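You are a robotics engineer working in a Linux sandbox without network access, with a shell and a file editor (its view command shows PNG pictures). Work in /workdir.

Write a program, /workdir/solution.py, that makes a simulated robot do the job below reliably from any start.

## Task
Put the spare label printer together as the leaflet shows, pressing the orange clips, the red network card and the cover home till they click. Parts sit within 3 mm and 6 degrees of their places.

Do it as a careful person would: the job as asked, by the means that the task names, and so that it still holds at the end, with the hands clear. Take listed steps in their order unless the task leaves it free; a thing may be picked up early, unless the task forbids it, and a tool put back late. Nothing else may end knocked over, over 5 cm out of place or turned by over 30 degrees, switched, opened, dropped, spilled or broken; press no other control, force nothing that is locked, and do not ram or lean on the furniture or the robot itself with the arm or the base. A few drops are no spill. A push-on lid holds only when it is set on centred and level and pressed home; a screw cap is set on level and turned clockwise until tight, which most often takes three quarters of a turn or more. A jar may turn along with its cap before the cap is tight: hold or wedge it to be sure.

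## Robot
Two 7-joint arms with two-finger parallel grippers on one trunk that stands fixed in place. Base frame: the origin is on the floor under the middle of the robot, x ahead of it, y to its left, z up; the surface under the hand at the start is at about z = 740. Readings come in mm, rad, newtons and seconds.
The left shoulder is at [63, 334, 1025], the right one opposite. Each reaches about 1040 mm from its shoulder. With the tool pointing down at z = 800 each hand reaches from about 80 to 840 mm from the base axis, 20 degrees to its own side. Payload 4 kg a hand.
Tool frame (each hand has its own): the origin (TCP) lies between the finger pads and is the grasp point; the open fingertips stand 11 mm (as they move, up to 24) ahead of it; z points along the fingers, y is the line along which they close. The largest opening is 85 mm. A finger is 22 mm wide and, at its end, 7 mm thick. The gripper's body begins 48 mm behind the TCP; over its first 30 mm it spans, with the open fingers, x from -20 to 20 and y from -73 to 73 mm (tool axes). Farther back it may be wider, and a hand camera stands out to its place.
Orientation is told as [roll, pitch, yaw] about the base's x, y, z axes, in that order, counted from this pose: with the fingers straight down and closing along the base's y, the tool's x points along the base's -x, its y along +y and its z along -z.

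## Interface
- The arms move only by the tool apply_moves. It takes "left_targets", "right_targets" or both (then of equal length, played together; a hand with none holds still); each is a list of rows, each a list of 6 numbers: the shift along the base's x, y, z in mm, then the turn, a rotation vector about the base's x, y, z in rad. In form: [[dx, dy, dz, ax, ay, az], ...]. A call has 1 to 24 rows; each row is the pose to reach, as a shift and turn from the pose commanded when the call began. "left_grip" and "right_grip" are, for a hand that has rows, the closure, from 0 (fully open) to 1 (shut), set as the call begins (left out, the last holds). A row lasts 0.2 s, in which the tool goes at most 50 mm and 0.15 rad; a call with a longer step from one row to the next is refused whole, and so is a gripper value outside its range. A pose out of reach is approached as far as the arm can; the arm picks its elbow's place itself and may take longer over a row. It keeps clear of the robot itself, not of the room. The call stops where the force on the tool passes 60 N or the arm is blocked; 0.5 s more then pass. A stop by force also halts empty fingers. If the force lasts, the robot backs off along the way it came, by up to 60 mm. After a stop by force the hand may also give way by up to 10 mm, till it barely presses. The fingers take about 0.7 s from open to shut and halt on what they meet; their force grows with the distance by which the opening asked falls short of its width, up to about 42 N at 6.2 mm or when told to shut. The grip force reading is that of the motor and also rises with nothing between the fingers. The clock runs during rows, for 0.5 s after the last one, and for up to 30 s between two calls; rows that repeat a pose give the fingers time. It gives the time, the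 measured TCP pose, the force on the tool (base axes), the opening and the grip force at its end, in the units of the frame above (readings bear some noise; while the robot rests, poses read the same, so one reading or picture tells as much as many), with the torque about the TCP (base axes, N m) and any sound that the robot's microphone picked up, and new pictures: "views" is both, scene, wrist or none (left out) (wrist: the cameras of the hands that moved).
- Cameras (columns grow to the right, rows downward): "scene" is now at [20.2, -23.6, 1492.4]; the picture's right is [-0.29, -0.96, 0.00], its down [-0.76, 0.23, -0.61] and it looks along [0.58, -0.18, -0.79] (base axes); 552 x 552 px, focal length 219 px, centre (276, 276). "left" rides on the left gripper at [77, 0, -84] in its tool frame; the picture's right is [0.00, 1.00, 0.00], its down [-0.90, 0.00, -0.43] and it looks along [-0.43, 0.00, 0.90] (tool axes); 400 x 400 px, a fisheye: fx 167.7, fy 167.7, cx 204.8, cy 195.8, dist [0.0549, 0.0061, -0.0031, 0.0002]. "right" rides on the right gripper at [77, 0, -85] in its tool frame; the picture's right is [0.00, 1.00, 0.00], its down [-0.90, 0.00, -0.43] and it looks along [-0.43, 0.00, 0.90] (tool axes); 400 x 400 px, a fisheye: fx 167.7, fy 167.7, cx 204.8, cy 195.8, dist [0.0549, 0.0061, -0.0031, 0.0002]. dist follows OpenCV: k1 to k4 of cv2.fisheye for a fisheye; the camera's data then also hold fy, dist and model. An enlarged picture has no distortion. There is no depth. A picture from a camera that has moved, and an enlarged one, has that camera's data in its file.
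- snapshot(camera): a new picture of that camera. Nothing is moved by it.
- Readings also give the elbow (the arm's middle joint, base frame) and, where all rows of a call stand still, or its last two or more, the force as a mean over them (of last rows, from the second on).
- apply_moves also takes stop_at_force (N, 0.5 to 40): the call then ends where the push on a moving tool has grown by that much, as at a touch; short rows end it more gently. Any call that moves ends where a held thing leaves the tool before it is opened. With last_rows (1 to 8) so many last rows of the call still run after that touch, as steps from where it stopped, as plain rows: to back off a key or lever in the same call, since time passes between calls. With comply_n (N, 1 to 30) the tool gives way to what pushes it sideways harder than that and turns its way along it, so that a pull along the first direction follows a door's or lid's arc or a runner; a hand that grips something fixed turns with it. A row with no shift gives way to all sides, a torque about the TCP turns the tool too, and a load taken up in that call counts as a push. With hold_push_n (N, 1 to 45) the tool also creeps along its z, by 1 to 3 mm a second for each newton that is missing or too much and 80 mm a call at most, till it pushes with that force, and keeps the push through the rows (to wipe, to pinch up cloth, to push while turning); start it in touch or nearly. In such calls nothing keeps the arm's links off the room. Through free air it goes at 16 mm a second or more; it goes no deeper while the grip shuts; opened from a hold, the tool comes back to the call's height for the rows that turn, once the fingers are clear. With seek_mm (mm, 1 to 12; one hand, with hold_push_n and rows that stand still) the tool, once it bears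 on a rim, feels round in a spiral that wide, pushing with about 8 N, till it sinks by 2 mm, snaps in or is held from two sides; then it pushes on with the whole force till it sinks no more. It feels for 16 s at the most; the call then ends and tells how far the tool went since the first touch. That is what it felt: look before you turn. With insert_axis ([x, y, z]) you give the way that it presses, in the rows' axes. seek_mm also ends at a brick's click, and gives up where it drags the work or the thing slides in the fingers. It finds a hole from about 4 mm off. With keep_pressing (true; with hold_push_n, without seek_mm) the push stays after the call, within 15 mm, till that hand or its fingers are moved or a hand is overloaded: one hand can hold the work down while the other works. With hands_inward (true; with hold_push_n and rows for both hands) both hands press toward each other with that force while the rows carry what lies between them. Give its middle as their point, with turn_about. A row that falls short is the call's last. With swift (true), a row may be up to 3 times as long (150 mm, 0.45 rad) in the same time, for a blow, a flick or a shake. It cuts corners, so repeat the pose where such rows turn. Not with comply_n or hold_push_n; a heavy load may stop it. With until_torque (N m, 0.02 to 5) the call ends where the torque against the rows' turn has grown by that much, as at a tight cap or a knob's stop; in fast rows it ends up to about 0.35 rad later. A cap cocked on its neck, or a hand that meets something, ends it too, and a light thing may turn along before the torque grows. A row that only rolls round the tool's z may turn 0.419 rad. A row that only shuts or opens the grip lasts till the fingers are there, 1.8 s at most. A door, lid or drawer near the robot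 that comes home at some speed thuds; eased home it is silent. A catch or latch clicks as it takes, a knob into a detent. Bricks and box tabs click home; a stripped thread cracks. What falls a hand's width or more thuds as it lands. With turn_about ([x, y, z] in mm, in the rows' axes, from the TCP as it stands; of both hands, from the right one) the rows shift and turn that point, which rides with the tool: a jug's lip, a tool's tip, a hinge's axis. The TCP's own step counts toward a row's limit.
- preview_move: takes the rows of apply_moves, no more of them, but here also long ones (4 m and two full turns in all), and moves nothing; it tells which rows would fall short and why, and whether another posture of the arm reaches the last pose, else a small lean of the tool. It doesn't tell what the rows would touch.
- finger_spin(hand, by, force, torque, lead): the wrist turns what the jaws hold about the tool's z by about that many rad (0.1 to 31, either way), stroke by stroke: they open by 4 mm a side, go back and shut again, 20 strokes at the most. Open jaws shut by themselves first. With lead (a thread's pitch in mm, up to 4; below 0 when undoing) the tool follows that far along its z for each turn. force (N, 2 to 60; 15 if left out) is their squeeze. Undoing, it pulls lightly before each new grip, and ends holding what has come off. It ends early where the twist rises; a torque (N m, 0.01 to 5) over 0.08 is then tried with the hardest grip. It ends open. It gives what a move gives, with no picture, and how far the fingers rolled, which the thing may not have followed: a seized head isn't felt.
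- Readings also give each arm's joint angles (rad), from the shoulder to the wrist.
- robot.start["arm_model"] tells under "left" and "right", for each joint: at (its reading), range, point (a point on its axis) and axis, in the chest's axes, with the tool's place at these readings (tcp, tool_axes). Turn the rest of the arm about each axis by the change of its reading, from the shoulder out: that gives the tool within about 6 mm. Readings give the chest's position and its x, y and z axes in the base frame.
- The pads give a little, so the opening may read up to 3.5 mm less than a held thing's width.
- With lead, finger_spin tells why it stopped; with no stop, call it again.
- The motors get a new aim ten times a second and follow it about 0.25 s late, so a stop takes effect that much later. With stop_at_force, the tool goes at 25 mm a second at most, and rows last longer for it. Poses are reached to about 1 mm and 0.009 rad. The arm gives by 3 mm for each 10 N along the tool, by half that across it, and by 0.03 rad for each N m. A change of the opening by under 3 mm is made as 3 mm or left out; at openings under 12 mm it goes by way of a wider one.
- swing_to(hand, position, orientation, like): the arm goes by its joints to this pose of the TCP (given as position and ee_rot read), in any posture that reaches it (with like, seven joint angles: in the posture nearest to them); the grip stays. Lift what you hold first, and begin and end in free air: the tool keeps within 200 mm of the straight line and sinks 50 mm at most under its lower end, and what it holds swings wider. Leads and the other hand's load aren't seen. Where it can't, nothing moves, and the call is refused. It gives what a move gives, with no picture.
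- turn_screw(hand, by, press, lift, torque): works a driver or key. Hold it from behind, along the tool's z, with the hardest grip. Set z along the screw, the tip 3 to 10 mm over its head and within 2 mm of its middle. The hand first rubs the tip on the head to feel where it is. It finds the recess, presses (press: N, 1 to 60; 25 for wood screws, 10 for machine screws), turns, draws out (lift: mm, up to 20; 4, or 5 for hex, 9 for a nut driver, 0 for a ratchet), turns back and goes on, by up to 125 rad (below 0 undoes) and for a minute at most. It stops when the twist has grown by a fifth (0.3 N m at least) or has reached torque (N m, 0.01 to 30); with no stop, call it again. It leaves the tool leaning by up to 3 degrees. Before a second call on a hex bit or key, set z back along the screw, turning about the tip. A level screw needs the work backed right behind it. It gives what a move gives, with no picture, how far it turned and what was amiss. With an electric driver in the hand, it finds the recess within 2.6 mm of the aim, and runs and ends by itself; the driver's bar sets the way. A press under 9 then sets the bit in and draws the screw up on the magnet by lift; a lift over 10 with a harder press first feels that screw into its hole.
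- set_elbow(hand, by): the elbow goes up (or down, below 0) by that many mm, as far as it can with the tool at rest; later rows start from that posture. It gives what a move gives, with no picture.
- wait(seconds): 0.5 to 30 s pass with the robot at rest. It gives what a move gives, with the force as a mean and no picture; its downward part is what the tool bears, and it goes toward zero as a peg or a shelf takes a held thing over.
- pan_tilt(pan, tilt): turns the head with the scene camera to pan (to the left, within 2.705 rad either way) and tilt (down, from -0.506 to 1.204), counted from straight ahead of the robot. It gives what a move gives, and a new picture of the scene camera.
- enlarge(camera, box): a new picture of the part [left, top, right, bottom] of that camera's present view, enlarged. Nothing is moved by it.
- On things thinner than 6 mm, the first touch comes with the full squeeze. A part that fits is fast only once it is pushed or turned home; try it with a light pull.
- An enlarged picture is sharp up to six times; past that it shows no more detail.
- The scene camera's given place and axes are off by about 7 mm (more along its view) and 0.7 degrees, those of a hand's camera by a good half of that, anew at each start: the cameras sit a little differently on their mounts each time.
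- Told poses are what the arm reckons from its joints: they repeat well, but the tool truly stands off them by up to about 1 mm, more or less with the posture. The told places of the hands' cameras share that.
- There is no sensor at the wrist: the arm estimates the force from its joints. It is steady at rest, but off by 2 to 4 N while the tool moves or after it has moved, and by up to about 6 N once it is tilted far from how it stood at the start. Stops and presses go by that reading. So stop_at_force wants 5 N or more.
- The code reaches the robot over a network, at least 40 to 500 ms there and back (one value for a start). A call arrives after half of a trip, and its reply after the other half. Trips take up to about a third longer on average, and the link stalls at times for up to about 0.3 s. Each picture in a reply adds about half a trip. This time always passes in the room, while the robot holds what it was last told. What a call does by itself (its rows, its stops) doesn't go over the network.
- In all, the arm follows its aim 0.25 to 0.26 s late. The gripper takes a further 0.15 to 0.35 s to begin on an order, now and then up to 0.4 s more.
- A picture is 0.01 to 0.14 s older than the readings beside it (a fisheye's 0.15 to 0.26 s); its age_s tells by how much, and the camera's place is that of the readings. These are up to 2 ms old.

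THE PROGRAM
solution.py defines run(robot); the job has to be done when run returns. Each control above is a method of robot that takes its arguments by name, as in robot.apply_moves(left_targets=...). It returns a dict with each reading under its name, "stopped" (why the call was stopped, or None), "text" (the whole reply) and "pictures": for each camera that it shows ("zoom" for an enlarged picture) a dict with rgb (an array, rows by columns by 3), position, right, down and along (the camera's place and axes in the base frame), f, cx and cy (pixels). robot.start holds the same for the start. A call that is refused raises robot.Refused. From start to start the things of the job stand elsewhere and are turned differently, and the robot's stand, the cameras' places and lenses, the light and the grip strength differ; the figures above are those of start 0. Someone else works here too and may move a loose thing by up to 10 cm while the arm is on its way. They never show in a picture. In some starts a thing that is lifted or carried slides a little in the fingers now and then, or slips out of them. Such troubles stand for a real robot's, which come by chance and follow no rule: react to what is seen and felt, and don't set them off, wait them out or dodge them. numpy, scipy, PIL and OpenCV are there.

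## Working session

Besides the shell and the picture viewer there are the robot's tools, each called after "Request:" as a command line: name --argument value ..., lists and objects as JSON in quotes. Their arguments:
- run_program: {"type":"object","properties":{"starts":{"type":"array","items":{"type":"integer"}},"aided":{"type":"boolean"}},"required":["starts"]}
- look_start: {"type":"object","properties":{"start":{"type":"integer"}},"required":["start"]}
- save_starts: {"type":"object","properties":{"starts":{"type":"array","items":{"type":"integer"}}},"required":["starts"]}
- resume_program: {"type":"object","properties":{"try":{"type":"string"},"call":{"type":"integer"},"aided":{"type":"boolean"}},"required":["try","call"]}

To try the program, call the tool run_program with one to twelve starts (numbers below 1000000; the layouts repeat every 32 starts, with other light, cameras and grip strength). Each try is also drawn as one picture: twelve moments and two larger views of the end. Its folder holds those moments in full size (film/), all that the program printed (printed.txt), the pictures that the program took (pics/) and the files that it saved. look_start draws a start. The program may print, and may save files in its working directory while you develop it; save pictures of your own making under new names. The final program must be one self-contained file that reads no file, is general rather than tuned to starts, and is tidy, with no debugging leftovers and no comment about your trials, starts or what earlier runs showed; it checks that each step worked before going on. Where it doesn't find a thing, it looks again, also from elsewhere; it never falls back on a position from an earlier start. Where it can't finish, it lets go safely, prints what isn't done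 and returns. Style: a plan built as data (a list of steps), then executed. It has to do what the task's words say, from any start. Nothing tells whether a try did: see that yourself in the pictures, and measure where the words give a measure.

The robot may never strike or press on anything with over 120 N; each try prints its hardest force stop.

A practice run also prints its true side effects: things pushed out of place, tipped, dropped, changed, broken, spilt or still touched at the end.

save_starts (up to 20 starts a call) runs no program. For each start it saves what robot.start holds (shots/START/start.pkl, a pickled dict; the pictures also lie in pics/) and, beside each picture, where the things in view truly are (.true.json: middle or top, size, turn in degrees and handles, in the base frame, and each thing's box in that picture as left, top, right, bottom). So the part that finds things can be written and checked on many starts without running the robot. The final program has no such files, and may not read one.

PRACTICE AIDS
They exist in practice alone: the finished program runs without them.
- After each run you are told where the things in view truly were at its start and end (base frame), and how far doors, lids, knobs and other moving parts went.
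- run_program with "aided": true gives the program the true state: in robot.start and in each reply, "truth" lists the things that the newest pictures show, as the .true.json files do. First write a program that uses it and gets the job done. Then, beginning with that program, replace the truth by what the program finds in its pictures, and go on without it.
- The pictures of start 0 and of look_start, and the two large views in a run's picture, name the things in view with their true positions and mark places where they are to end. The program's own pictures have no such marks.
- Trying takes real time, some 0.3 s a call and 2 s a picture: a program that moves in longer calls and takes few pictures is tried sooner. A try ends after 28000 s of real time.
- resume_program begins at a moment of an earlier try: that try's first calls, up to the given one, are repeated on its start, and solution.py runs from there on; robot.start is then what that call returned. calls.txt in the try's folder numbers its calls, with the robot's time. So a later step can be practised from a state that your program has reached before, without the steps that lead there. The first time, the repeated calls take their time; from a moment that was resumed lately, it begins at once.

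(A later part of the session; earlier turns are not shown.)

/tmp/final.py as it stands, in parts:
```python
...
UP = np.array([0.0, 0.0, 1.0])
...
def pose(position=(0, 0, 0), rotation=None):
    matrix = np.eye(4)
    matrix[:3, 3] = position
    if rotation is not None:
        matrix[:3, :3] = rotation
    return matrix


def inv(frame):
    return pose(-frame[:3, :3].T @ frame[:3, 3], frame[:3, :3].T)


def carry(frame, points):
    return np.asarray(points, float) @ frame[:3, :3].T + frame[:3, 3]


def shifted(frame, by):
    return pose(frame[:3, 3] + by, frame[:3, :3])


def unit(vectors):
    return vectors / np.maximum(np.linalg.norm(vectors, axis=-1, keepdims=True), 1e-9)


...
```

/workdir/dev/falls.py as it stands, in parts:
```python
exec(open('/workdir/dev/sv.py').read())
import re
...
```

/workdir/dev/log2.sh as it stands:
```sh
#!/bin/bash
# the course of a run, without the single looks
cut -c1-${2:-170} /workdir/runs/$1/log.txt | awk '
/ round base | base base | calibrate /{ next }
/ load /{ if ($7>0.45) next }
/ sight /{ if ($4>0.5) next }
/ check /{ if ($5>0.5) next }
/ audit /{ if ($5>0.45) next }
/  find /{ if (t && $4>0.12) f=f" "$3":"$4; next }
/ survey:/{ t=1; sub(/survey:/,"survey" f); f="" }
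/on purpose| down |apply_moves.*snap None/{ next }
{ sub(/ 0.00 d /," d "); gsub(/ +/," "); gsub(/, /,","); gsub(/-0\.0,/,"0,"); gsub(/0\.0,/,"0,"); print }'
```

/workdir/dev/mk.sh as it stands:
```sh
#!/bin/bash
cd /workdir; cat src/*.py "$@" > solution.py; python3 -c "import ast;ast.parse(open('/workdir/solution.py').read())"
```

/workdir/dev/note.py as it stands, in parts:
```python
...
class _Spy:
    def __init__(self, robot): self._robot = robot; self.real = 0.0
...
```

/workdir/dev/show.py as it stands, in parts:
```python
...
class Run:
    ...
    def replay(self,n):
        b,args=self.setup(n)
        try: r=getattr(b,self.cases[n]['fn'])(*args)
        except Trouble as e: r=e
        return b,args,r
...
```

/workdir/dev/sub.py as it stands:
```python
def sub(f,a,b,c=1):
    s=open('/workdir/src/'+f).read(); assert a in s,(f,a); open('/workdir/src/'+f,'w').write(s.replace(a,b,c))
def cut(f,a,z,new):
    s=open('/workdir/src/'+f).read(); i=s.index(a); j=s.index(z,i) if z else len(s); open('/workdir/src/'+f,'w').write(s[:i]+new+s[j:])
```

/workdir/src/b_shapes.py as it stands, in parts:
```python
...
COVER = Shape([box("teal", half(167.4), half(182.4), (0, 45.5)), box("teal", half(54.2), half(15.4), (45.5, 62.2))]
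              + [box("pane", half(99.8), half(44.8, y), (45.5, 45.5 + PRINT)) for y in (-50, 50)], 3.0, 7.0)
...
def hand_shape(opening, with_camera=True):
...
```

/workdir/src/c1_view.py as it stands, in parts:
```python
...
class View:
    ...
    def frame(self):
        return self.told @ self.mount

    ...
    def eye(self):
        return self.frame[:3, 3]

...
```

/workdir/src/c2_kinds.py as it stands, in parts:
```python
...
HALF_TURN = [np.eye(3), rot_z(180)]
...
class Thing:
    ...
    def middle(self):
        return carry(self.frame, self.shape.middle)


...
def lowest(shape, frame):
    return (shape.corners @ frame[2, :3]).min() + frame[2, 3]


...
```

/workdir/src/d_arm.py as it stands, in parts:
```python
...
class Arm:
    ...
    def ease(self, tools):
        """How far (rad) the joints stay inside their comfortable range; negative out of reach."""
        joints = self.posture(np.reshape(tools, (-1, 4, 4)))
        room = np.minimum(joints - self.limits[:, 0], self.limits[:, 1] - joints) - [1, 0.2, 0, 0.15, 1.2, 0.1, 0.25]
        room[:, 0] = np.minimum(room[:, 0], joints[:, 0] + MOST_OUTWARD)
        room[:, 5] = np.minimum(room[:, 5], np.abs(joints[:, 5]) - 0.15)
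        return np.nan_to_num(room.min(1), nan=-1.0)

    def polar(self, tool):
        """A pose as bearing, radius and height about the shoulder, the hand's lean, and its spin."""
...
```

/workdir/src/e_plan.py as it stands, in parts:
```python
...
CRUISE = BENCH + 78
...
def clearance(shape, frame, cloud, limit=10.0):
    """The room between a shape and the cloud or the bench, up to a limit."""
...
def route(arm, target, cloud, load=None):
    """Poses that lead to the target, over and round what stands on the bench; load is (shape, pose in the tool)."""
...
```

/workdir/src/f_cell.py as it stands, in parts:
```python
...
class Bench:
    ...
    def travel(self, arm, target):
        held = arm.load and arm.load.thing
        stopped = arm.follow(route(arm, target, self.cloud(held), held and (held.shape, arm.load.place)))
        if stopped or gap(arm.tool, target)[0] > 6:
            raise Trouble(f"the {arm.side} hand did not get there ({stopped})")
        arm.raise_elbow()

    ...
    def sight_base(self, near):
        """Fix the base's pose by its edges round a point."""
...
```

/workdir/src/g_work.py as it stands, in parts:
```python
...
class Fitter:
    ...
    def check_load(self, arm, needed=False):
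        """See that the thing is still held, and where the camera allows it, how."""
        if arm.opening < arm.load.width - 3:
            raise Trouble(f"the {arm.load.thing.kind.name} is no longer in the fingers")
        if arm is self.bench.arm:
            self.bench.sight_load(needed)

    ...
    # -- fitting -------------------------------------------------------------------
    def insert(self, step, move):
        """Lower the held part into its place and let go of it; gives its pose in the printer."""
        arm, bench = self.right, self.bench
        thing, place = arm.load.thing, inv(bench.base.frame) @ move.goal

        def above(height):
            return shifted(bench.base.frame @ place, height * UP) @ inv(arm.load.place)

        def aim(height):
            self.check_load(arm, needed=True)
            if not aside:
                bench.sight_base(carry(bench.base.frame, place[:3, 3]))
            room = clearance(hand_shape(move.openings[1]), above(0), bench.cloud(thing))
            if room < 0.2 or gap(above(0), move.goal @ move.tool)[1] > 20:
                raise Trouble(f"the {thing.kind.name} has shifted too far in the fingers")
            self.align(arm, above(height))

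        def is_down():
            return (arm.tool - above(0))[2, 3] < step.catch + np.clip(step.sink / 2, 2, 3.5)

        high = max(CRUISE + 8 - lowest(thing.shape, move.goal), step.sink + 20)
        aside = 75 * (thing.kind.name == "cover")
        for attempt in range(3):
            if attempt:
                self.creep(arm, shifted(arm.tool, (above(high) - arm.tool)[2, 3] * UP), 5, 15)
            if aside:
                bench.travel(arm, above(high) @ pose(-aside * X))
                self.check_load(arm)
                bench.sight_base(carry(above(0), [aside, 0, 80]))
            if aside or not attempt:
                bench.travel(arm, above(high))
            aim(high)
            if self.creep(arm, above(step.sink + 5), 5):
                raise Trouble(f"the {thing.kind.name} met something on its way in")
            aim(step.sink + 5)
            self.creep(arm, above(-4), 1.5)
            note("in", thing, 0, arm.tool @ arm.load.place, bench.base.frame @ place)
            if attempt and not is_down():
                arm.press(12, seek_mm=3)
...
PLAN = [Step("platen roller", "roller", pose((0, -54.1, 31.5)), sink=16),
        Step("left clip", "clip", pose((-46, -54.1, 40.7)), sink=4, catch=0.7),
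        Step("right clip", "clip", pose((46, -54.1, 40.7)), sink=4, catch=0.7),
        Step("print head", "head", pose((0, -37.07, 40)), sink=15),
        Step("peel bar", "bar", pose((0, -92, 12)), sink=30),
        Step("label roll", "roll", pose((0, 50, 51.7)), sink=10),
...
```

Request:
run_program --starts '[35,36,42,45,46,69,70,71]' --aided true

```text
start 35: the program ran to its end; ended at 1367 s after 732 calls; force stops 0; side effects: none; picture: runs/031_start35/film.png
truly, at the start (base frame, mm): spare printer base middle [639.0, -377.0, 767.0], turned -92.0 degrees; platen roller middle [561.0, -84.0, 757.0], turned -22.0 degrees; print head middle [713.0, -42.0, 757.0], turned -115.0 degrees; peel bar middle [466.0, -338.0, 754.0], turned -27.0 degrees; narrow label roll middle [723.0, -152.0, 777.0], turned -22.0 degrees; roll guide middle [662.0, 111.0, 767.0], turned -111.0 degrees; roll guide middle [414.0, 11.0, 767.0], turned 12.0 degrees; battery pack middle [599.0, -701.0, 768.0], turned -166.0 degrees; bearing clip middle [530.0, -679.0, 748.0], turned 47.0 degrees; bearing clip middle [535.0, -531.0, 748.0], turned -108.0 degrees; network card middle [547.0, 66.0, 746.0], turned 118.0 degrees; spare printer cover middle [692.0, -565.0, 771.0], turned -91.0 degrees; thumb nut middle [515.0, 128.0, 748.0], turned 90.0 degrees; thumb nut middle [573.0, 128.0, 748.0], turned 90.0 degrees; thumb nut middle [515.0, 188.0, 748.0], turned 90.0 degrees; parts board middle [653.0, -124.0, 746.0], turned -112.0 degrees
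truly, at the end (base frame, mm): spare printer base middle [639.0, -377.0, 767.0], turned -92.0 degrees; platen roller middle [585.0, -373.0, 772.0], turned -1.0 degrees; print head middle [602.0, -376.0, 791.0], turned -92.0 degrees; peel bar middle [547.0, -374.0, 766.0], turned 88.0 degrees; narrow label roll middle [689.0, -378.0, 792.0], turned 178.0 degrees; roll guide middle [688.0, -415.0, 779.0], turned -92.0 degrees; roll guide middle [691.0, -342.0, 779.0], turned 89.0 degrees; battery pack middle [688.0, -440.0, 780.0], turned -92.0 degrees; bearing clip middle [584.0, -421.0, 789.0], turned 89.0 degrees; bearing clip middle [586.0, -329.0, 789.0], turned -92.0 degrees; network card middle [691.0, -316.0, 778.0], turned -91.0 degrees; spare printer cover middle [652.0, -377.0, 816.0], turned 88.0 degrees; guide rail middle [640.0, 305.0, 756.0], turned 0.0 degrees; thumb nut middle [515.0, 188.0, 748.0], turned 90.0 degrees; guide rail middle [640.0, 253.0, 756.0], turned 0.0 degrees; thumb nut middle [573.0, 188.0, 748.0], turned 90.0 degrees
The printer is put together. [925 s real, 391 in calls]

start 36: the program ran to its end; ended at 1429 s after 732 calls; force stops 0; side effects: none; picture: runs/031_start36/film.png
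truly, at the start (base frame, mm): spare printer base middle [692.0, -316.0, 767.0], turned -83.0 degrees; platen roller middle [609.0, -116.0, 757.0], turned 7.0 degrees; print head middle [665.0, -38.0, 759.0], turned -174.0 degrees; peel bar middle [603.0, 88.0, 754.0], turned 97.0 degrees; narrow label roll middle [784.0, -97.0, 777.0], turned 7.0 degrees; roll guide middle [390.0, 0.0, 767.0], turned 142.0 degrees; roll guide middle [705.0, 78.0, 767.0], turned -60.0 degrees; battery pack middle [411.0, -629.0, 768.0], turned -163.0 degrees; bearing clip middle [477.0, -161.0, 748.0], turned -124.0 degrees; bearing clip middle [624.0, -473.0, 748.0], turned 77.0 degrees; network card middle [453.0, -74.0, 746.0], turned 159.0 degrees; spare printer cover middle [675.0, -625.0, 771.0], turned -71.0 degrees; thumb nut middle [565.0, 178.0, 748.0], turned 90.0 degrees; thumb nut middle [565.0, 238.0, 748.0], turned 90.0 degrees; thumb nut middle [623.0, 178.0, 748.0], turned 90.0 degrees; thumb nut middle [623.0, 238.0, 748.0], turned 90.0 degrees
truly, at the end (base frame, mm): spare printer base middle [692.0, -316.0, 767.0], turned -83.0 degrees; platen roller middle [638.0, -320.0, 772.0], turned 7.0 degrees; print head middle [655.0, -320.0, 791.0], turned -83.0 degrees; peel bar middle [601.0, -327.0, 766.0], turned -83.0 degrees; narrow label roll middle [742.0, -310.0, 792.0], turned -173.0 degrees; roll guide middle [737.0, -272.0, 779.0], turned 97.0 degrees; roll guide middle [746.0, -345.0, 779.0], turned -83.0 degrees; battery pack middle [750.0, -370.0, 780.0], turned -83.0 degrees; bearing clip middle [633.0, -277.0, 789.0], turned -82.0 degrees; bearing clip middle [644.0, -368.0, 789.0], turned 97.0 degrees; network card middle [734.0, -248.0, 778.0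], turned 97.0 degrees; spare printer cover middle [704.0, -314.0, 816.0], turned 97.0 degrees; thumb nut middle [565.0, 238.0, 748.0], turned 90.0 degrees; thumb nut middle [623.0, 238.0, 748.0], turned 90.0 degrees; thumb nut middle [565.0, 178.0, 748.0], turned 90.0 degrees; guide rail middle [690.0, 355.0, 756.0], turned 0.0 degrees
The printer is put together. [893 s real, 406 in calls]

start 42: the program ran to its end; ended at 2432 s after 1254 calls; force stops 0; side effects: none; picture: runs/031_start42/film.png
truly, at the start (base frame, mm): spare printer base middle [583.0, -340.0, 767.0], turned -93.0 degrees; platen roller middle [557.0, -140.0, 757.0], turned 20.0 degrees; print head middle [437.0, -139.0, 751.0], turned -51.0 degrees; peel bar middle [427.0, 153.0, 754.0], turned 84.0 degrees; narrow label roll middle [723.0, -83.0, 777.0], turned 20.0 degrees; roll guide middle [625.0, 75.0, 767.0], turned 7.0 degrees; roll guide middle [550.0, 96.0, 767.0], turned 132.0 degrees; battery pack middle [762.0, -327.0, 768.0], turned 179.0 degrees; bearing clip middle [412.0, -414.0, 748.0], turned 86.0 degrees; bearing clip middle [399.0, -272.0, 748.0], turned 121.0 degrees; network card middle [417.0, 62.0, 746.0], turned -29.0 degrees; spare printer cover middle [621.0, -718.0, 771.0], turned -51.0 degrees; thumb nut middle [515.0, 178.0, 748.0], turned 90.0 degrees; thumb nut middle [573.0, 178.0, 748.0], turned 90.0 degrees; parts board middle [653.0, -108.0, 746.0], turned -70.0 degrees; thumb nut middle [515.0, 238.0, 748.0], turned 90.0 degrees
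truly, at the end (base frame, mm): spare printer base middle [583.0, -340.0, 767.0], turned -93.0 degrees; platen roller middle [530.0, -334.0, 772.0], turned -3.0 degrees; print head middle [546.0, -338.0, 791.0], turned -93.0 degrees; peel bar middle [492.0, -334.0, 766.0], turned 87.0 degrees; narrow label roll middle [633.0, -343.0, 792.0], turned -3.0 degrees; roll guide middle [636.0, -307.0, 779.0], turned 87.0 degrees; roll guide middle [631.0, -380.0, 779.0], turned -93.0 degrees; battery pack middle [629.0, -405.0, 780.0], turned 87.0 degrees; bearing clip middle [527.0, -383.0, 789.0], turned 86.0 degrees; bearing clip middle [532.0, -291.0, 789.0], turned 87.0 degrees; network card middle [637.0, -281.0, 778.0], turned -94.0 degrees; spare printer cover middle [596.0, -341.0, 816.0], turned 87.0 degrees; thumb nut middle [515.0, 238.0, 748.0], turned 90.0 degrees; guide rail middle [640.0, 355.0, 756.0], turned 0.0 degrees; thumb nut middle [573.0, 238.0, 748.0], turned 90.0 degrees; guide rail middle [640.0, 303.0, 756.0], turned 0.0 degrees
peel bar: the bar slipped out of the fingers
peel bar: the bar slipped out of the fingers
peel bar: the bar slipped out of the fingers
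peel bar: the bar is not where it was
The printer is put together. [1210 s real, 667 in calls]

start 45: the program ran to its end; ended at 2036 s after 971 calls; force stops 0; side effects: none; picture: runs/031_start45/film.png
truly, at the start (base frame, mm): spare printer base middle [653.0, -484.0, 767.0], turned -75.0 degrees; platen roller middle [536.0, -196.0, 757.0], turned -2.0 degrees; print head middle [442.0, -325.0, 751.0], turned 14.0 degrees; peel bar middle [330.0, -282.0, 754.0], turned 167.0 degrees; narrow label roll middle [712.0, -203.0, 777.0], turned -2.0 degrees; roll guide middle [375.0, -147.0, 767.0], turned -167.0 degrees; roll guide middle [615.0, 30.0, 767.0], turned -110.0 degrees; battery pack middle [391.0, -536.0, 768.0], turned 121.0 degrees; bearing clip middle [310.0, -493.0, 748.0], turned 161.0 degrees; bearing clip middle [474.0, -532.0, 748.0], turned -163.0 degrees; network card middle [715.0, -328.0, 746.0], turned 103.0 degrees; spare printer cover middle [719.0, -755.0, 771.0], turned -6.0 degrees; thumb nut middle [515.0, 78.0, 748.0], turned 90.0 degrees; thumb nut middle [515.0, 138.0, 748.0], turned 90.0 degrees; thumb nut middle [573.0, 78.0, 748.0], turned 90.0 degrees; thumb nut middle [573.0, 138.0, 748.0], turned 90.0 degrees
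truly, at the end (base frame, mm): spare printer base middle [653.0, -484.0, 767.0], turned -75.0 degrees; platen roller middle [600.0, -495.0, 772.0], turned 15.0 degrees; print head middle [617.0, -494.0, 791.0], turned -75.0 degrees; peel bar middle [564.0, -507.0, 766.0], turned 105.0 degrees; narrow label roll middle [701.0, -471.0, 792.0], turned 15.0 degrees; roll guide middle [692.0, -436.0, 779.0], turned 105.0 degrees; roll guide middle [710.0, -506.0, 779.0], turned -75.0 degrees; battery pack middle [718.0, -531.0, 780.0], turned -75.0 degrees; bearing clip middle [612.0, -542.0, 789.0], turned 105.0 degrees; bearing clip middle [589.0, -454.0, 789.0], turned 105.0 degrees; network card middle [685.0, -411.0, 778.0], turned 105.0 degrees; spare printer cover middle [665.0, -481.0, 816.0], turned -75.0 degrees; guide rail middle [640.0, 255.0, 756.0], turned 0.0 degrees; thumb nut middle [515.0, 138.0, 748.0], turned 90.0 degrees; guide rail middle [640.0, 203.0, 756.0], turned 0.0 degrees; thumb nut middle [573.0, 138.0, 748.0], turned 90.0 degrees
print head: the head slipped out of the fingers
cover: there is no free way for the hand
The printer is put together. [1049 s real, 548 in calls]

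start 46: the program ran to its end; ended at 1433 s after 733 calls; force stops 0; side effects: none; picture: runs/031_start46/film.png
truly, at the start (base frame, mm): spare printer base middle [602.0, -375.0, 767.0], turned 101.0 degrees; platen roller middle [541.0, -138.0, 757.0], turned 8.0 degrees; print head middle [469.0, 67.0, 751.0], turned 125.0 degrees; peel bar middle [383.0, -41.0, 754.0], turned -26.0 degrees; narrow label roll middle [715.0, -117.0, 777.0], turned 8.0 degrees; roll guide middle [691.0, 22.0, 767.0], turned 115.0 degrees; roll guide middle [591.0, 72.0, 767.0], turned -113.0 degrees; battery pack middle [446.0, -249.0, 768.0], turned -162.0 degrees; bearing clip middle [430.0, -407.0, 748.0], turned -175.0 degrees; bearing clip middle [541.0, -510.0, 748.0], turned -149.0 degrees; network card middle [358.0, -183.0, 746.0], turned 96.0 degrees; spare printer cover middle [679.0, -678.0, 771.0], turned -22.0 degrees; thumb nut middle [515.0, 178.0, 748.0], turned 90.0 degrees; thumb nut middle [573.0, 178.0, 748.0], turned 90.0 degrees; thumb nut middle [515.0, 238.0, 748.0], turned 90.0 degrees; thumb nut middle [573.0, 238.0, 748.0], turned 90.0 degrees
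truly, at the end (base frame, mm): spare printer base middle [602.0, -375.0, 767.0], turned 101.0 degrees; platen roller middle [656.0, -367.0, 772.0], turned -169.0 degrees; print head middle [639.0, -368.0, 791.0], turned 101.0 degrees; peel bar middle [693.0, -358.0, 766.0], turned -79.0 degrees; narrow label roll middle [553.0, -384.0, 792.0], turned 11.0 degrees; roll guide middle [547.0, -349.0, 779.0], turned 101.0 degrees; roll guide middle [561.0, -420.0, 779.0], turned -79.0 degrees; battery pack middle [542.0, -323.0, 780.0], turned -79.0 degrees; bearing clip middle [647.0, -319.0, 789.0], turned 101.0 degrees; network card middle [565.0, -445.0, 778.0], turned 101.0 degrees; spare printer cover middle [590.0, -377.0, 816.0], turned -79.0 degrees; thumb nut middle [515.0, 238.0, 748.0], turned 90.0 degrees; guide rail middle [640.0, 355.0, 756.0], turned 0.0 degrees; thumb nut middle [573.0, 238.0, 748.0], turned 90.0 degrees; guide rail middle [640.0, 303.0, 756.0], turned 0.0 degrees; thumb nut middle [515.0, 178.0, 748.0], turned 90.0 degrees
The printer is put together. [898 s real, 408 in calls]

start 69: the program ran to its end; ended at 1307 s after 746 calls; force stops 0; side effects: none; picture: runs/031_start69/film.png
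truly, at the start (base frame, mm): spare printer base middle [637.0, -326.0, 767.0], turned -87.0 degrees; platen roller middle [574.0, -124.0, 757.0], turned -2.0 degrees; print head middle [401.0, -332.0, 751.0], turned 123.0 degrees; peel bar middle [446.0, -100.0, 754.0], turned 134.0 degrees; narrow label roll middle [749.0, -133.0, 777.0], turned -2.0 degrees; roll guide middle [802.0, -10.0, 767.0], turned 111.0 degrees; roll guide middle [689.0, 1.0, 767.0], turned 172.0 degrees; battery pack middle [532.0, -537.0, 768.0], turned -156.0 degrees; bearing clip middle [418.0, -614.0, 748.0], turned -87.0 degrees; bearing clip middle [479.0, -367.0, 748.0], turned -108.0 degrees; network card middle [862.0, -69.0, 746.0], turned -22.0 degrees; spare printer cover middle [677.0, -557.0, 771.0], turned -104.0 degrees; thumb nut middle [515.0, 178.0, 748.0], turned 90.0 degrees; thumb nut middle [573.0, 178.0, 748.0], turned 90.0 degrees; thumb nut middle [515.0, 238.0, 748.0], turned 90.0 degrees; thumb nut middle [573.0, 238.0, 748.0], turned 90.0 degrees
truly, at the end (base frame, mm): spare printer base middle [637.0, -326.0, 767.0], turned -87.0 degrees; platen roller middle [583.0, -327.0, 772.0], turned 4.0 degrees; print head middle [600.0, -329.0, 791.0], turned -87.0 degrees; peel bar middle [545.0, -332.0, 766.0], turned -86.0 degrees; narrow label roll middle [687.0, -324.0, 792.0], turned -177.0 degrees; roll guide middle [690.0, -360.0, 779.0], turned -87.0 degrees; roll guide middle [685.0, -287.0, 779.0], turned 94.0 degrees; battery pack middle [691.0, -385.0, 780.0], turned -86.0 degrees; bearing clip middle [586.0, -375.0, 789.0], turned -87.0 degrees; bearing clip middle [580.0, -284.0, 789.0], turned -87.0 degrees; network card middle [683.0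, -262.0, 778.0], turned 93.0 degrees; spare printer cover middle [650.0, -326.0, 816.0], turned 93.0 degrees; thumb nut middle [515.0, 238.0, 748.0], turned 90.0 degrees; guide rail middle [640.0, 355.0, 756.0], turned 0.0 degrees; thumb nut middle [573.0, 238.0, 748.0], turned 90.0 degrees; guide rail middle [640.0, 303.0, 756.0], turned 0.0 degrees
The printer is put together. [871 s real, 389 in calls]

start 70: the program ran to its end; ended at 1601 s after 888 calls; force stops 0; side effects: none; picture: runs/031_start70/film.png
truly, at the start (base frame, mm): spare printer base middle [608.0, -343.0, 767.0], turned -161.0 degrees; platen roller middle [529.0, -102.0, 757.0], turned 0.0 degrees; print head middle [597.0, -65.0, 759.0], turned 108.0 degrees; peel bar middle [562.0, 49.0, 754.0], turned -125.0 degrees; narrow label roll middle [705.0, -105.0, 777.0], turned 0.0 degrees; roll guide middle [641.0, 103.0, 767.0], turned -174.0 degrees; roll guide middle [800.0, -67.0, 767.0], turned 48.0 degrees; battery pack middle [472.0, -525.0, 768.0], turned 15.0 degrees; bearing clip middle [533.0, -593.0, 748.0], turned 138.0 degrees; bearing clip middle [405.0, -321.0, 748.0], turned 53.0 degrees; network card middle [794.0, 23.0, 746.0], turned -160.0 degrees; spare printer cover middle [687.0, -608.0, 771.0], turned 3.0 degrees; parts board middle [630.0, -105.0, 746.0], turned -90.0 degrees; thumb nut middle [515.0, 178.0, 748.0], turned 90.0 degrees; thumb nut middle [573.0, 178.0, 748.0], turned 90.0 degrees; thumb nut middle [515.0, 238.0, 748.0], turned 90.0 degrees
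truly, at the end (base frame, mm): spare printer base middle [606.0, -343.0, 767.0], turned -161.0 degrees; platen roller middle [591.0, -291.0, 772.0], turned -71.0 degrees; print head middle [595.0, -308.0, 791.0], turned -161.0 degrees; peel bar middle [577.0, -256.0, 766.0], turned -161.0 degrees; narrow label roll middle [623.0, -390.0, 792.0], turned 109.0 degrees; roll guide middle [588.0, -402.0, 779.0], turned -161.0 degrees; roll guide middle [657.0, -378.0, 779.0], turned 19.0 degrees; battery pack middle [565.0, -411.0, 780.0], turned 19.0 degrees; bearing clip middle [545.0, -307.0, 789.0], turned 19.0 degrees; bearing clip middle [632.0, -277.0, 789.0], turned 18.0 degrees; network card middle [681.0, -370.0, 778.0], turned -161.0 degrees; spare printer cover middle [610.0, -355.0, 816.0], turned 19.0 degrees; thumb nut middle [515.0, 238.0, 748.0], turned 90.0 degrees; guide rail middle [640.0, 355.0, 756.0], turned 0.0 degrees; thumb nut middle [573.0, 238.0, 748.0], turned 90.0 degrees; guide rail middle [640.0, 303.0, 756.0], turned 0.0 degrees
left guide: the guide has shifted too far in the fingers
The printer is put together. [935 s real, 463 in calls]

start 71: the program ran to its end; ended at 2082 s after 1009 calls; force stops 0; side effects: none; picture: runs/031_start71/film.png
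truly, at the start (base frame, mm): spare printer base middle [627.0, -355.0, 767.0], turned -89.0 degrees; platen roller middle [536.0, -48.0, 757.0], turned -5.0 degrees; print head middle [370.0, -327.0, 751.0], turned 9.0 degrees; peel bar middle [664.0, 86.0, 754.0], turned -49.0 degrees; narrow label roll middle [711.0, -65.0, 777.0], turned -5.0 degrees; roll guide middle [313.0, -15.0, 767.0], turned 120.0 degrees; roll guide middle [478.0, 92.0, 767.0], turned 154.0 degrees; battery pack middle [420.0, -546.0, 768.0], turned -8.0 degrees; bearing clip middle [427.0, -193.0, 748.0], turned 159.0 degrees; bearing clip middle [465.0, -432.0, 748.0], turned 159.0 degrees; network card middle [827.0, 70.0, 746.0], turned 118.0 degrees; spare printer cover middle [659.0, -675.0, 771.0], turned -161.0 degrees; thumb nut middle [515.0, 178.0, 748.0], turned 90.0 degrees; thumb nut middle [573.0, 178.0, 748.0], turned 90.0 degrees; parts board middle [636.0, -59.0, 746.0], turned -95.0 degrees; thumb nut middle [515.0, 238.0, 748.0], turned 90.0 degrees
truly, at the end (base frame, mm): spare printer base middle [627.0, -355.0, 767.0], turned -89.0 degrees; platen roller middle [573.0, -354.0, 772.0], turned 1.0 degrees; print head middle [590.0, -355.0, 791.0], turned -89.0 degrees; peel bar middle [536.0, -357.0, 766.0], turned 91.0 degrees; narrow label roll middle [677.0, -354.0, 792.0], turned 1.0 degrees; roll guide middle [678.0, -391.0, 779.0], turned -89.0 degrees; roll guide middle [677.0, -318.0, 779.0], turned 91.0 degrees; battery pack middle [679.0, -416.0, 780.0], turned -89.0 degrees; bearing clip middle [574.0, -402.0, 789.0], turned 91.0 degrees; bearing clip middle [573.0, -310.0, 789.0], turned 91.0 degrees; network card middle [676.0, -292.0, 778.0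], turned 91.0 degrees; spare printer cover middle [640.0, -354.0, 816.0], turned 91.0 degrees; thumb nut middle [515.0, 238.0, 748.0], turned 90.0 degrees; guide rail middle [640.0, 355.0, 756.0], turned 0.0 degrees; thumb nut middle [573.0, 238.0, 748.0], turned 90.0 degrees; guide rail middle [640.0, 303.0, 756.0], turned 0.0 degrees
label roll: the roll slipped out of the fingers
network card: the card slipped out of the fingers
The printer is put together. [1071 s real, 565 in calls]
```

```bash
cd /workdir; awk 'NR%12==3' /tmp/mem.log | cut -c1-150 | head -12; sort -k2 -n /tmp/mem.log | tail -1 | cut -c1-150; dev/log2.sh 031_start42 200 | sed -n 9,40p; echo; grep -B8 -A8 "shifted too far" runs/031_start70/log.txt | cut -c1-160; grep -B6 -A6 "no free way" runs/031_start45/log.txt | cut -c1-160
```

```text
21:17:32 583 91 91 91 91 27 14 14 14 14
21:19:34 1650 203 202 202 202 202 201 200 199 27 15 15 15 15 15 15 15 15
21:21:37 1735 216 214 212 211 211 211 210 210 27 15 15 15 15 15 15 15 15
21:23:40 1804 231 222 221 221 220 220 216 213 27 15 15 15 15 15 15 15 15
21:25:42 1876 234 233 233 226 226 225 225 207 27 15 15 15 15 15 15 15 15
21:27:44 1853 244 236 234 229 223 216 216 211 27 15 15 15 15 15 15 15 15
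21:29:45 2165 315 303 279 258 255 249 249 230 27 15 15 15 15 15 15 15 15
21:31:46 2124 280 277 261 259 254 253 252 251 27 15 15 15 15 15 15 15 15
21:33:46 1118 308 267 263 27 15 15 15
21:35:46 660 293 27 15 15
21:37:46 644 299 27 15
21:30:05 2194 315 303 275 260 255 249 249 222 27 15 15 15 15 15 15 15 15
 24 in clip d [-0.1,-0.6,0.7] a [-0.3,0.1,-0.4]
 24 pressed snap clip d [0.2,-0.3,-0.6] a [-0.3,0,-0.3]
print head direct right 2.7 16.0 (34,26)
 32 in head d [-0.3,0.4,0.5] a [0.2,-0.4,-0.3]
peel bar direct right 2.0 10.0 (28,20)
 34 sight bar 0.50 d [-0.1,-0.1,-0.0] a [0,0,0.1]
 35 sight bar 0.50 d [-0.1,0,-0.0] a [0,0,-0.1]
 ! apply_moves 658.7 None stopped in row 4 (right hand): the held thing left the tool; the commanded pose is now the measured one
peel bar: the bar slipped out of the fingers
 37 examine bar 0.46 d [-0.1,0.8,-0.0] a [0,0,-0.2]
 37 survey 1:0.45 [('bar',[427,153,754],[0,0,1.0])] 14 22484
peel bar direct right 2.0 10.0 (28,20)
 39 sight bar 0.50 d [0,0,-0.0] a [0,0,-0.0]
 ! apply_moves 866.9 None stopped in row 24 (right hand): the held thing left the tool; the commanded pose is now the measured one
peel bar: the bar slipped out of the fingers
 41 examine bar 0.51 d [0.2,0,-0.8] a [0,0.1,-0.0]
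 41 survey 2:0.47 [('bar',[441,-225,745],[0,1.0,-0.0])] 14 28267
peel bar via right 23.4 28.0 (46,38)
 ! apply_moves 1078.6 None stopped in row 4 (right hand): the held thing left the tool; the commanded pose is now the measured one
peel bar: the bar slipped out of the fingers
 45 examine bar 0.19 d [1.9,8.9,33.4] a [-0.4,17.1,174.5]
 45 examine bar 0.51 d [-0.2,0,-0.7] a [0,0.1,0.0]
 45 survey 1:0.15 1:0.15 2:0.55 [('bar',[499,-553,745],[0,1.0,0.0])] 14 25933
peel bar via right 23.7 28.0 (46,38)
peel bar via right 7.5 10.0 (28,20)
 50 sight bar 0.36 d [0,-0.3,-0.4] a [-0.6,0,-0.0]
peel bar: the bar is not where it was
 51 examine bar 0.42 d [0,-0.2,-0.3] a [0.3,0,-0.0]
 51 survey 0:0.41 [('bar',[470,-551,784],[-1.0,0,-0.0])] 14 22872
peel bar via right 8.0 10.0 (28,20)
 52 sight bar 0.36 d [0,0.5,-0.3] a [-0.7,0,-0.0]
 53 sight bar 0.37 d [0,0.5,-0.3] a [-0.6,0,0.0]

   53 round base 0.62 d [-0.4, 0.0, -0.3] a [0.0, -0.0, 0.1]
   53 check 0.73 roll 0.73 d [0.2, 0.4, 0.5] a [-0.2, 0.1, 0.1]
left guide direct right 8.5 60.0 (78, 65)
   54 sight guide 0.76 d [0.7, 0.6, -0.0] a [-0.0, 0.0, -0.0]
   55 sight guide 0.71 d [0.0, -0.0, -0.0] a [-0.0, 0.0, 0.0]
   56 load 0.64 0.61 0.70 guide 0.64 d [-0.3, -0.8, -0.0] a [0.0, -0.4, -0.1]
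   57 load 0.84 0.84 0.89 guide 0.84 d [-0.1, -0.1, -0.0] a [-0.0, 0.0, 0.0]
   58 base base 0.71 d [-0.7, -0.2, 0.1] a [0.0, -0.0, 0.0]
left guide: the guide has shifted too far in the fingers
   58 down guide 0.00 d [-0.2, -0.0, 0.8] a [-0.3, 0.2, 0.3]
   59 calibrate base 0.63 d [0.8, -0.1, 0.0] a [0.0, -0.0, -0.0]
      find guide 0 0.67 [ 409. -669.  767.]
   59 examine guide 0.57 d [-0.0, -0.1, -0.0] a [-0.0, 0.0, 0.3]
      find guide 0 0.64 [641. 103. 767.]
   59 examine guide 0.55 d [0.4, -0.3, 0.0] a [-0.0, -0.0, -0.2]
   59 audit 0.76 roll 0.76 d [0.2, 0.3, 0.4] a [0.8, 0.0, 0.0]
   59 audit 0.67 head 0.66 d [-0.5, 0.1, 0.2] a [1.9, 0.1, -0.0]
   93 round base 0.63 d [0.3, -0.3, 0.2] a [-0.0, -0.0, 0.0]
   93 check 0.63 battery 0.62 d [-1.4, -0.1, 1.1] a [0.7, 0.9, 0.0]
cover direct right 4.9 16.0 (34, 26)
   94 sight cover 0.60 d [-0.3, 0.2, -0.0] a [0.0, 0.0, 0.0]
   95 sight cover 0.57 d [-0.1, 0.0, -0.0] a [0.0, 0.0, 0.0]
   96 load 0.24 0.64 0.65 cover 0.64 d [-1.9, 0.2, 6.8] a [0.1, -0.3, -0.1]
cover: there is no free way for the hand
   96 down cover 0.00 d [1.3, -0.6, -1.4] a [0.1, 0.1, -0.1]
   97 calibrate base 0.62 d [0.1, 0.1, 0.0] a [-0.0, -0.0, -0.0]
      find cover 0 0.65 [ 472. -731.  771.]
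   97 examine cover 0.53 d [0.4, 0.1, -1.4] a [0.1, 0.0, 0.0]
   97 audit 0.72 roll 0.71 d [-0.3, 0.4, 0.4] a [-2.9, -0.7, 0.2]
   97 audit 0.68 guide 0.69 d [-0.3, -0.5, -0.2] a [-0.4, 0.1, -0.3]
```

```bash
cd /workdir; export OMP_NUM_THREADS=1 OPENBLAS_NUM_THREADS=1; sed -n 1,14p dev/fallplan.py; cat > /tmp/a.py <<'E'
exec(open('/workdir/dev/sv.py').read())
class R: start=pickle.load(open(sorted(glob.glob('/workdir/shots/*/start.pkl'))[0],'rb'))
for name in ('031_start45','029_start33'):
    r=Run(name); log=open(r.dir+'/log.txt').read().split('\n'); i=[k for k,l in enumerate(log) if 'no free way' in l][0]; n=int(log[i-1].split()[0]); print(log[i-1])
    b,args,_=r.replay(n); load=b.arm.load; tool=r.cases[n]['views'][0]['tool']
    class A(Arm): tool=None; opening=load.width
    arm=A.__new__(A); arm.reading=R.start; A.tool=Arm.tool; Arm.__init__(arm,R,'right'); A.tool=tool
    cloud=b.cloud(load.thing); step=PLAN[-1]
    for turn in HALF_TURN:
        goal=b.base.frame@step.place@pose(rotation=turn); high=max(CRUISE+8-lowest(COVER,goal),27.4)
        target=shifted(goal,high*UP)@inv(load.place)@pose(-75*X)
        bodies=[(hand_shape(round(load.width)),np.eye(4)),(COVER,load.place)]
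        print(ps(tool),'->',ps(target),arm.polar(tool).round(),arm.polar(target).round(),[[round(clearance(s,t@p,cloud,15),1) for s,p in bodies] for t in (tool,target)],arm.ease(target))
        try: print(len(route(arm,target,cloud,(COVER,load.place))))
        except Trouble as e: print(e)
        for rise in (0,10,20,30,50,80): print(rise,[round(clearance(s,shifted(tool,rise*UP)@p,cloud,15),1) for s,p in bodies],end='; ')
        print()
    print([(t.kind.name,t.middle.round()) for t in b.things if t.kind.name in('leaflet','base')], b.clutter[-1])
E
python3 /tmp/a.py
```

```text
exec(open('/workdir/dev/plan_test.py').read().split("if __name__")[0]); exec(open('/workdir/dev/falls.py').read())
def fitter_for(a):
    f=f'/tmp/fall_{a}.pkl'
    if not os.path.exists(f):
        b,V,real,k=test(a); pickle.dump(([(t.kind.name,t.frame,t.seated and t.seated.label) for t in b.things],b.area,clutter_in(V,b.things,b.area)),open(f,'wb'))
    T,area,clutter=pickle.load(open(f,'rb')); s=int(a.split('.')[0].split('start')[1])
    r=Rb(); r.start=pickle.load(open(f'/workdir/shots/{s if s<16 else 0}/start.pkl','rb')); F=Fitter(r,PLAN); b=F.bench; b.area,b.clutter=area,clutter
    for k,f,s in T:
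        t=Thing(KINDS[k],f); t.seated=next((p for p in PLAN if p.label==s),None); b.things.append(t)
        if k=='base': b.base=t
    kind=a.split('.')[2]; th=min(b.loose(kind),key=lambda t:np.linalg.norm(t.middle-b.base.middle))
    return F,next(p for p in F.pending() if p.kind==kind),th
if sys.argv[0].endswith('fallplan.py'):
    for a in sys.argv[1:]:
   96 load 0.24 0.64 0.65 cover 0.64 d [-1.9, 0.2, 6.8] a [0.1, -0.3, -0.1]
[ 712.9 -755.4  865.5] rot [179.89 -15.01  -5.71] -> [ 645.24 -406.1   888.65] rot [179.92 -15.36 -75.1 ] [-33. 779. 866.   0.  -0.  27.] [ -7. 590. 889.  -0.  -0. -68.] [[np.float64(15.0), np.float64(11.5)], [np.float64(15.0), np.float64(-14.0)]] [0.88959146]
there is no free way for the hand
0 [np.float64(15.0), np.float64(11.5)]; 10 [np.float64(15.0), np.float64(14.0)]; 20 [np.float64(15.0), np.float64(15.0)]; 30 [np.float64(15.0), np.float64(15.0)]; 50 [np.float64(15.0), np.float64(15.0)]; 80 [np.float64(15.0), np.float64(15.0)]; 
[ 712.9 -755.4  865.5] rot [179.89 -15.01  -5.71] -> [ 684.83 -557.22  888.89] rot [179.91 -15.19 104.9 ] [-33. 779. 866.   0.  -0.  27.] [-20. 665. 889.   0.   0. 125.] [[np.float64(15.0), np.float64(11.5)], [np.float64(15.0), np.float64(-14.0)]] [-0.00263968]
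there is no free way for the hand
0 [np.float64(15.0), np.float64(11.5)]; 10 [np.float64(15.0), np.float64(14.0)]; 20 [np.float64(15.0), np.float64(15.0)]; 30 [np.float64(15.0), np.float64(15.0)]; 50 [np.float64(15.0), np.float64(15.0)]; 80 [np.float64(15.0), np.float64(15.0)]; 
[('base', array([ 653., -485.,  767.])), ('leaflet', array([ 910., -346.,  873.]))] [ 1080. -1030.  1280.]
   95 load 0.57 0.59 0.60 cover 0.57 d [0.0, -0.1, 0.0] a [-0.1, -0.0, 0.4]
[ 701.  -658.   858.1] rot [179.71 -14.78   5.99] -> [ 740.8  -330.6   875.96] rot [179.86 -15.17 166.62] [-27. 720. 858.   0.  -0.  33.] [ -0. 681. 876.   0.   0. 167.] [[np.float64(15.0), np.float64(15.0)], [np.float64(15.0), np.float64(-13.5)]] [-1.]
there is no free way for the hand
0 [np.float64(15.0), np.float64(15.0)]; 10 [np.float64(15.0), np.float64(15.0)]; 20 [np.float64(15.0), np.float64(15.0)]; 30 [np.float64(15.0), np.float64(15.0)]; 50 [np.float64(15.0), np.float64(15.0)]; 80 [np.float64(15.0), np.float64(15.0)]; 
[ 701.  -658.   858.1] rot [179.71 -14.78   5.99] -> [ 592.12 -295.08  876.48] rot [179.75 -14.78 -13.36] [-27. 720. 858.   0.  -0.  33.] [  4. 533. 876.  -0.  -0. -17.] [[np.float64(15.0), np.float64(15.0)], [np.float64(15.0), np.float64(-2.9)]] [0.46715601]
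there is no free way for the hand
0 [np.float64(15.0), np.float64(15.0)]; 10 [np.float64(15.0), np.float64(15.0)]; 20 [np.float64(15.0), np.float64(15.0)]; 30 [np.float64(15.0), np.float64(15.0)]; 50 [np.float64(15.0), np.float64(15.0)]; 80 [np.float64(15.0), np.float64(15.0)]; 
[('base', array([ 654., -310.,  767.])), ('leaflet', array([ 920., -319.,  872.]))] [1080. -946. 1280.]
```

```bash
cd /workdir; python3 - <<'E'
exec(open('/workdir/dev/sub.py').read())
sub('g_work.py','''    def insert(self, step, move):
''','''    def look_past(self, seat, height):
        """Fix the base's pose from beside the tool's pose over a seat, where the held part would hide it."""
        arm, bench = self.right, self.bench
        thing, place, _ = arm.load
        back, cloud = unit(seat[:3, 0] * [-1, -1, 0]), bench.cloud(thing)
        spots = [shifted(seat, aside * back + (height + rise) * UP) for aside in (75, 55, 35) for rise in (0, 30, 60)]
        bench.travel(arm, max(spots, key=lambda s: (clearance(thing.shape, s @ place, cloud) > 4, arm.ease(s)[0] > 0)))
        self.check_load(arm)
        bench.sight_base(carry(seat, [75, 0, 80]))

    def insert(self, step, move):
''')
sub('g_work.py','''            if not aside:
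''','''            if not hides_base:
''')
sub('g_work.py','''        aside = 75 * (thing.kind.name == "cover")
''','''        hides_base = thing.kind.name == "cover"
''')
sub('g_work.py','''            if aside:
                bench.travel(arm, above(high) @ pose(-aside * X))
                self.check_load(arm)
                bench.sight_base(carry(above(0), [aside, 0, 80]))
            if aside or not attempt:
''','''            if hides_base:
                self.look_past(above(0), high)
            if hides_base or not attempt:
''')
E
dev/mk.sh dev/note.py; for s in 35 36 45 46 69 70 71; do dev/log2.sh 031_start$s 150 | grep -v " in \|direct\|pressed snap\| via " | head -12 | sed "s/^/$s/"; done;  grep -h " in clip\|seek clip" runs/031_*/log.txt | tr -d '[],' | awk '{printf "%s%s ", ($2=="seek"?"S":""), $8}'
```

```text
35 1 examine cover 0.42 d [-0.1,-0.2,-0.0] a [0,0,-0.1]
35 1 examine head 0.59 d [-1.0,-0.6,5.4] a [0.1,-8.2,-0.2]
35 1 survey [] 14 39743
35The printer is put together.
36 1 survey [] 14 16960
36The printer is put together.
45 1 examine clip 0.52 d [-0.6,0.1,-0.0] a [0,0,2.9]
45 1 examine battery 0.54 d [0.3,0.1,0.0] a [0,0,-0.1]
45 1 survey [] 14 36392
45print head: the head slipped out of the fingers
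45 33 examine head 0.72 d [0,-0.1,-0.0] a [0,0,0.2]
45 33 survey 1:0.58 [('head',[437,-298,751],[0,0,1.0])] 14 30513
45cover: there is no free way for the hand
45 97 examine cover 0.53 d [0.4,0.1,-1.4] a [0.1,0,0.0]
45 97 survey 0:0.65 [('cover',[472,-731,770],[0,0,1.0])] 14 31735
45The printer is put together.
46 1 survey [] 14 24911
46 17 check 0.51 clip 0.49 d [-0.4,-0.2,-1.2] a [-0.9,0.6,-0.4]
46 41 check 0.47 bar 0.47 d [-1.1,0.1,1.1] a [-0.7,-0.3,-0.3]
46 89 check 0.49 battery 0.48 d [-1.7,-1.1,0.8] a [-0.7,2.9,-0.7]
46The printer is put together.
69 1 examine bar 0.49 d [0.3,0.1,-0.0] a [0,0,0.0]
69 1 survey [] 14 21081
69The printer is put together.
70 1 survey [] 14 23458
70 20 seek clip d [-2.4,1.8,1.0] a [-0.8,-0.3,-1.5]
70 59 examine guide 0.57 d [0,-0.1,-0.0] a [0,0,0.3]
70 59 examine guide 0.55 d [0.4,-0.3,0.0] a [0,0,-0.2]
70 59 survey 0:0.67 0:0.64 [('guide',[409,-669,767],[0,0,1.0]),('guide',[640,104,767],[0,0,1.0])] 14 23981
70The printer is put together.
71 1 survey [] 14 28546
71label roll: the roll slipped out of the fingers
71 45 examine roll 0.56 d [0.3,0.1,-0.6] a [0,0,0.1]
71 45 survey 3:0.56 [('roll',[676,-329,792],[-0.03,0,1.0])] 14 24687
71network card: the card slipped out of the fingers
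71 77 examine card 0.62 d [-1.5,-0.7,0.5] a [0,0,0.3]
71 77 survey 1:0.73 [('card',[750,79,745],[1.0,0,-0.0])] 14 25262
71The printer is put together.
0.6 0.4 0.4 0.6 0.6 0.7 4.4 0.9 0.8 0.8 0.5 0.1 0.6 4.0 4.3 S1.0 0.5 0.5 0.5 
```

```bash
cd /workdir; for d in 030_start47 031_start71; do grep -B9 -A14 "roll slipped" runs/$d/log.txt | grep -v "audit\|find" | cut -c1-150; done; grep -B3 "slipped out" runs/0{19,2[0-2],29,3[01]}_*/log.txt | grep -v "slipped out\|^--" | awk '{printf "%s ", ($3=="load"||$3=="sight"||$3=="base")? $2":"$3 : ($2=="!"? $4"/r"$9"\n" : "")}' | head -50 | tr '\n' ';'
```

```text
   45 round base 0.60 d [-0.6, -0.1, 0.0] a [0.0, 0.0, -0.0]
   45 check 0.65 bar 0.65 d [1.4, 0.0, 0.3] a [-1.6, 0.1, -0.6]
label roll direct right 2.1 52.0 (70, 62)
   46 sight roll 0.87 d [0.3, 0.3, 0.3] a [-0.0, 0.0, -0.3]
   47 sight roll 0.87 d [-0.1, -0.0, 0.0] a [-0.0, -0.0, -0.0]
   48 load 0.61 0.77 0.78 roll 0.77 d [0.0, -0.0, -1.3] a [0.0, 0.1, -0.1]
   49 load 0.81 0.80 0.84 roll 0.81 d [0.2, -0.1, -0.0] a [-0.0, 0.1, 0.0]
   50 base base 0.64 d [-0.0, 0.1, 0.0] a [-0.0, 0.0, 0.1]
      ! apply_moves 723.8 None stopped in row 4 (right hand): the held thing left the tool; the commanded pose is now the measured one
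label roll: the roll slipped out of the fingers
   51 calibrate base 0.55 d [-0.1, 0.1, 0.0] a [0.0, 0.0, 0.1]
   51 examine roll 0.55 d [0.1, -0.6, -1.1] a [0.0, -1.2, -0.4]
   51 survey: [('roll', [718, -309, 791], [-0.0, -0.0, 1.0])] 14 15701
   52 round base 0.64 d [-0.1, -0.0, -0.1] a [0.0, -0.0, -0.0]
   52 check 0.70 roll 0.70 d [0.1, 1.6, 0.2] a [0.2, -0.4, -0.2]
left guide direct right 5.9 60.0 (78, 65)
   53 sight guide 0.59 d [-0.3, 0.3, -0.0] a [-0.0, -0.0, -0.3]
   40 base base 0.66 d [-0.3, -0.0, 0.0] a [0.0, -0.0, 0.0]
   40 in bar 0.00 d [0.3, 0.2, 0.3] a [0.1, -0.5, 0.1]
   41 round base 0.60 d [0.4, 0.3, 0.1] a [-0.0, -0.0, -0.1]
   41 check 0.63 bar 0.61 d [0.5, 0.1, -0.6] a [-1.0, 0.7, -0.2]
label roll direct right 1.7 52.0 (70, 62)
   42 sight roll 0.87 d [-0.3, -0.5, 0.7] a [0.0, 0.0, -0.1]
   43 sight roll 0.87 d [0.1, 0.1, 0.1] a [0.0, -0.0, 0.0]
   44 load 0.76 0.82 0.84 roll 0.76 d [0.1, -0.5, -0.0] a [0.0, 0.0, 0.0]
      ! apply_moves 827.9 None stopped in row 16 (right hand): the held thing left the tool; the commanded pose is now the measured one
label roll: the roll slipped out of the fingers
   45 calibrate base 0.52 d [-0.1, -0.2, -0.0] a [0.0, -0.0, 0.0]
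   45 examine roll 0.56 d [0.3, 0.1, -0.6] a [-0.0, -0.0, 0.1]
   45 survey: [('roll', [676, -329, 792], [-0.03, 0.0, 1.0])] 14 24687
label roll direct right 1.6 52.0 (70, 62)
   46 sight roll 0.91 d [0.4, 0.1, 0.5] a [-0.0, -0.0, 0.0]
   47 sight roll 0.92 d [0.1, -0.1, 0.1] a [-0.0, -0.0, 0.0]
   48 load 0.59 0.71 0.72 roll 0.71 d [0.0, -0.5, -0.8] a [0.0, -0.0, 0.1]
27:sight 28:load 404.9/r8; 31:sight 32:load 533.8/r4; 75:sight 76:load 1106.0/r5; 99:sight 100:load 1487.1/r17; 63:sight 64:load 916.6/r11; 74:sight 75:sight 4823.4/r3; 86:sight 87:load 5195.7/r13; 43:sight 44:load 643.5/r7; 67:sight 68:load 1054.8/r24; 63:sight 64:load 940.1/r7; 55:sight 56:load 812.3/r6; 87:sight 88:load 1397.1/r14; 23:sight 24:load 581.9/r15; 46:sight 47:sight 1041.6/r3; 49:load 50:base 723.8/r4; 98:sight 99:load 1497.7/r4; 105:sight 106:load 1829.9/r4; 35:sight 36:load 658.7/r4; 39:sight 40:load 866.9/r24; 43:sight 44:load 1078.6/r4; 31:sight 32:load 667.8/r5; 43:sight 44:load 827.9/r16; 75:sight 76:load 1422.6/r8; 
```

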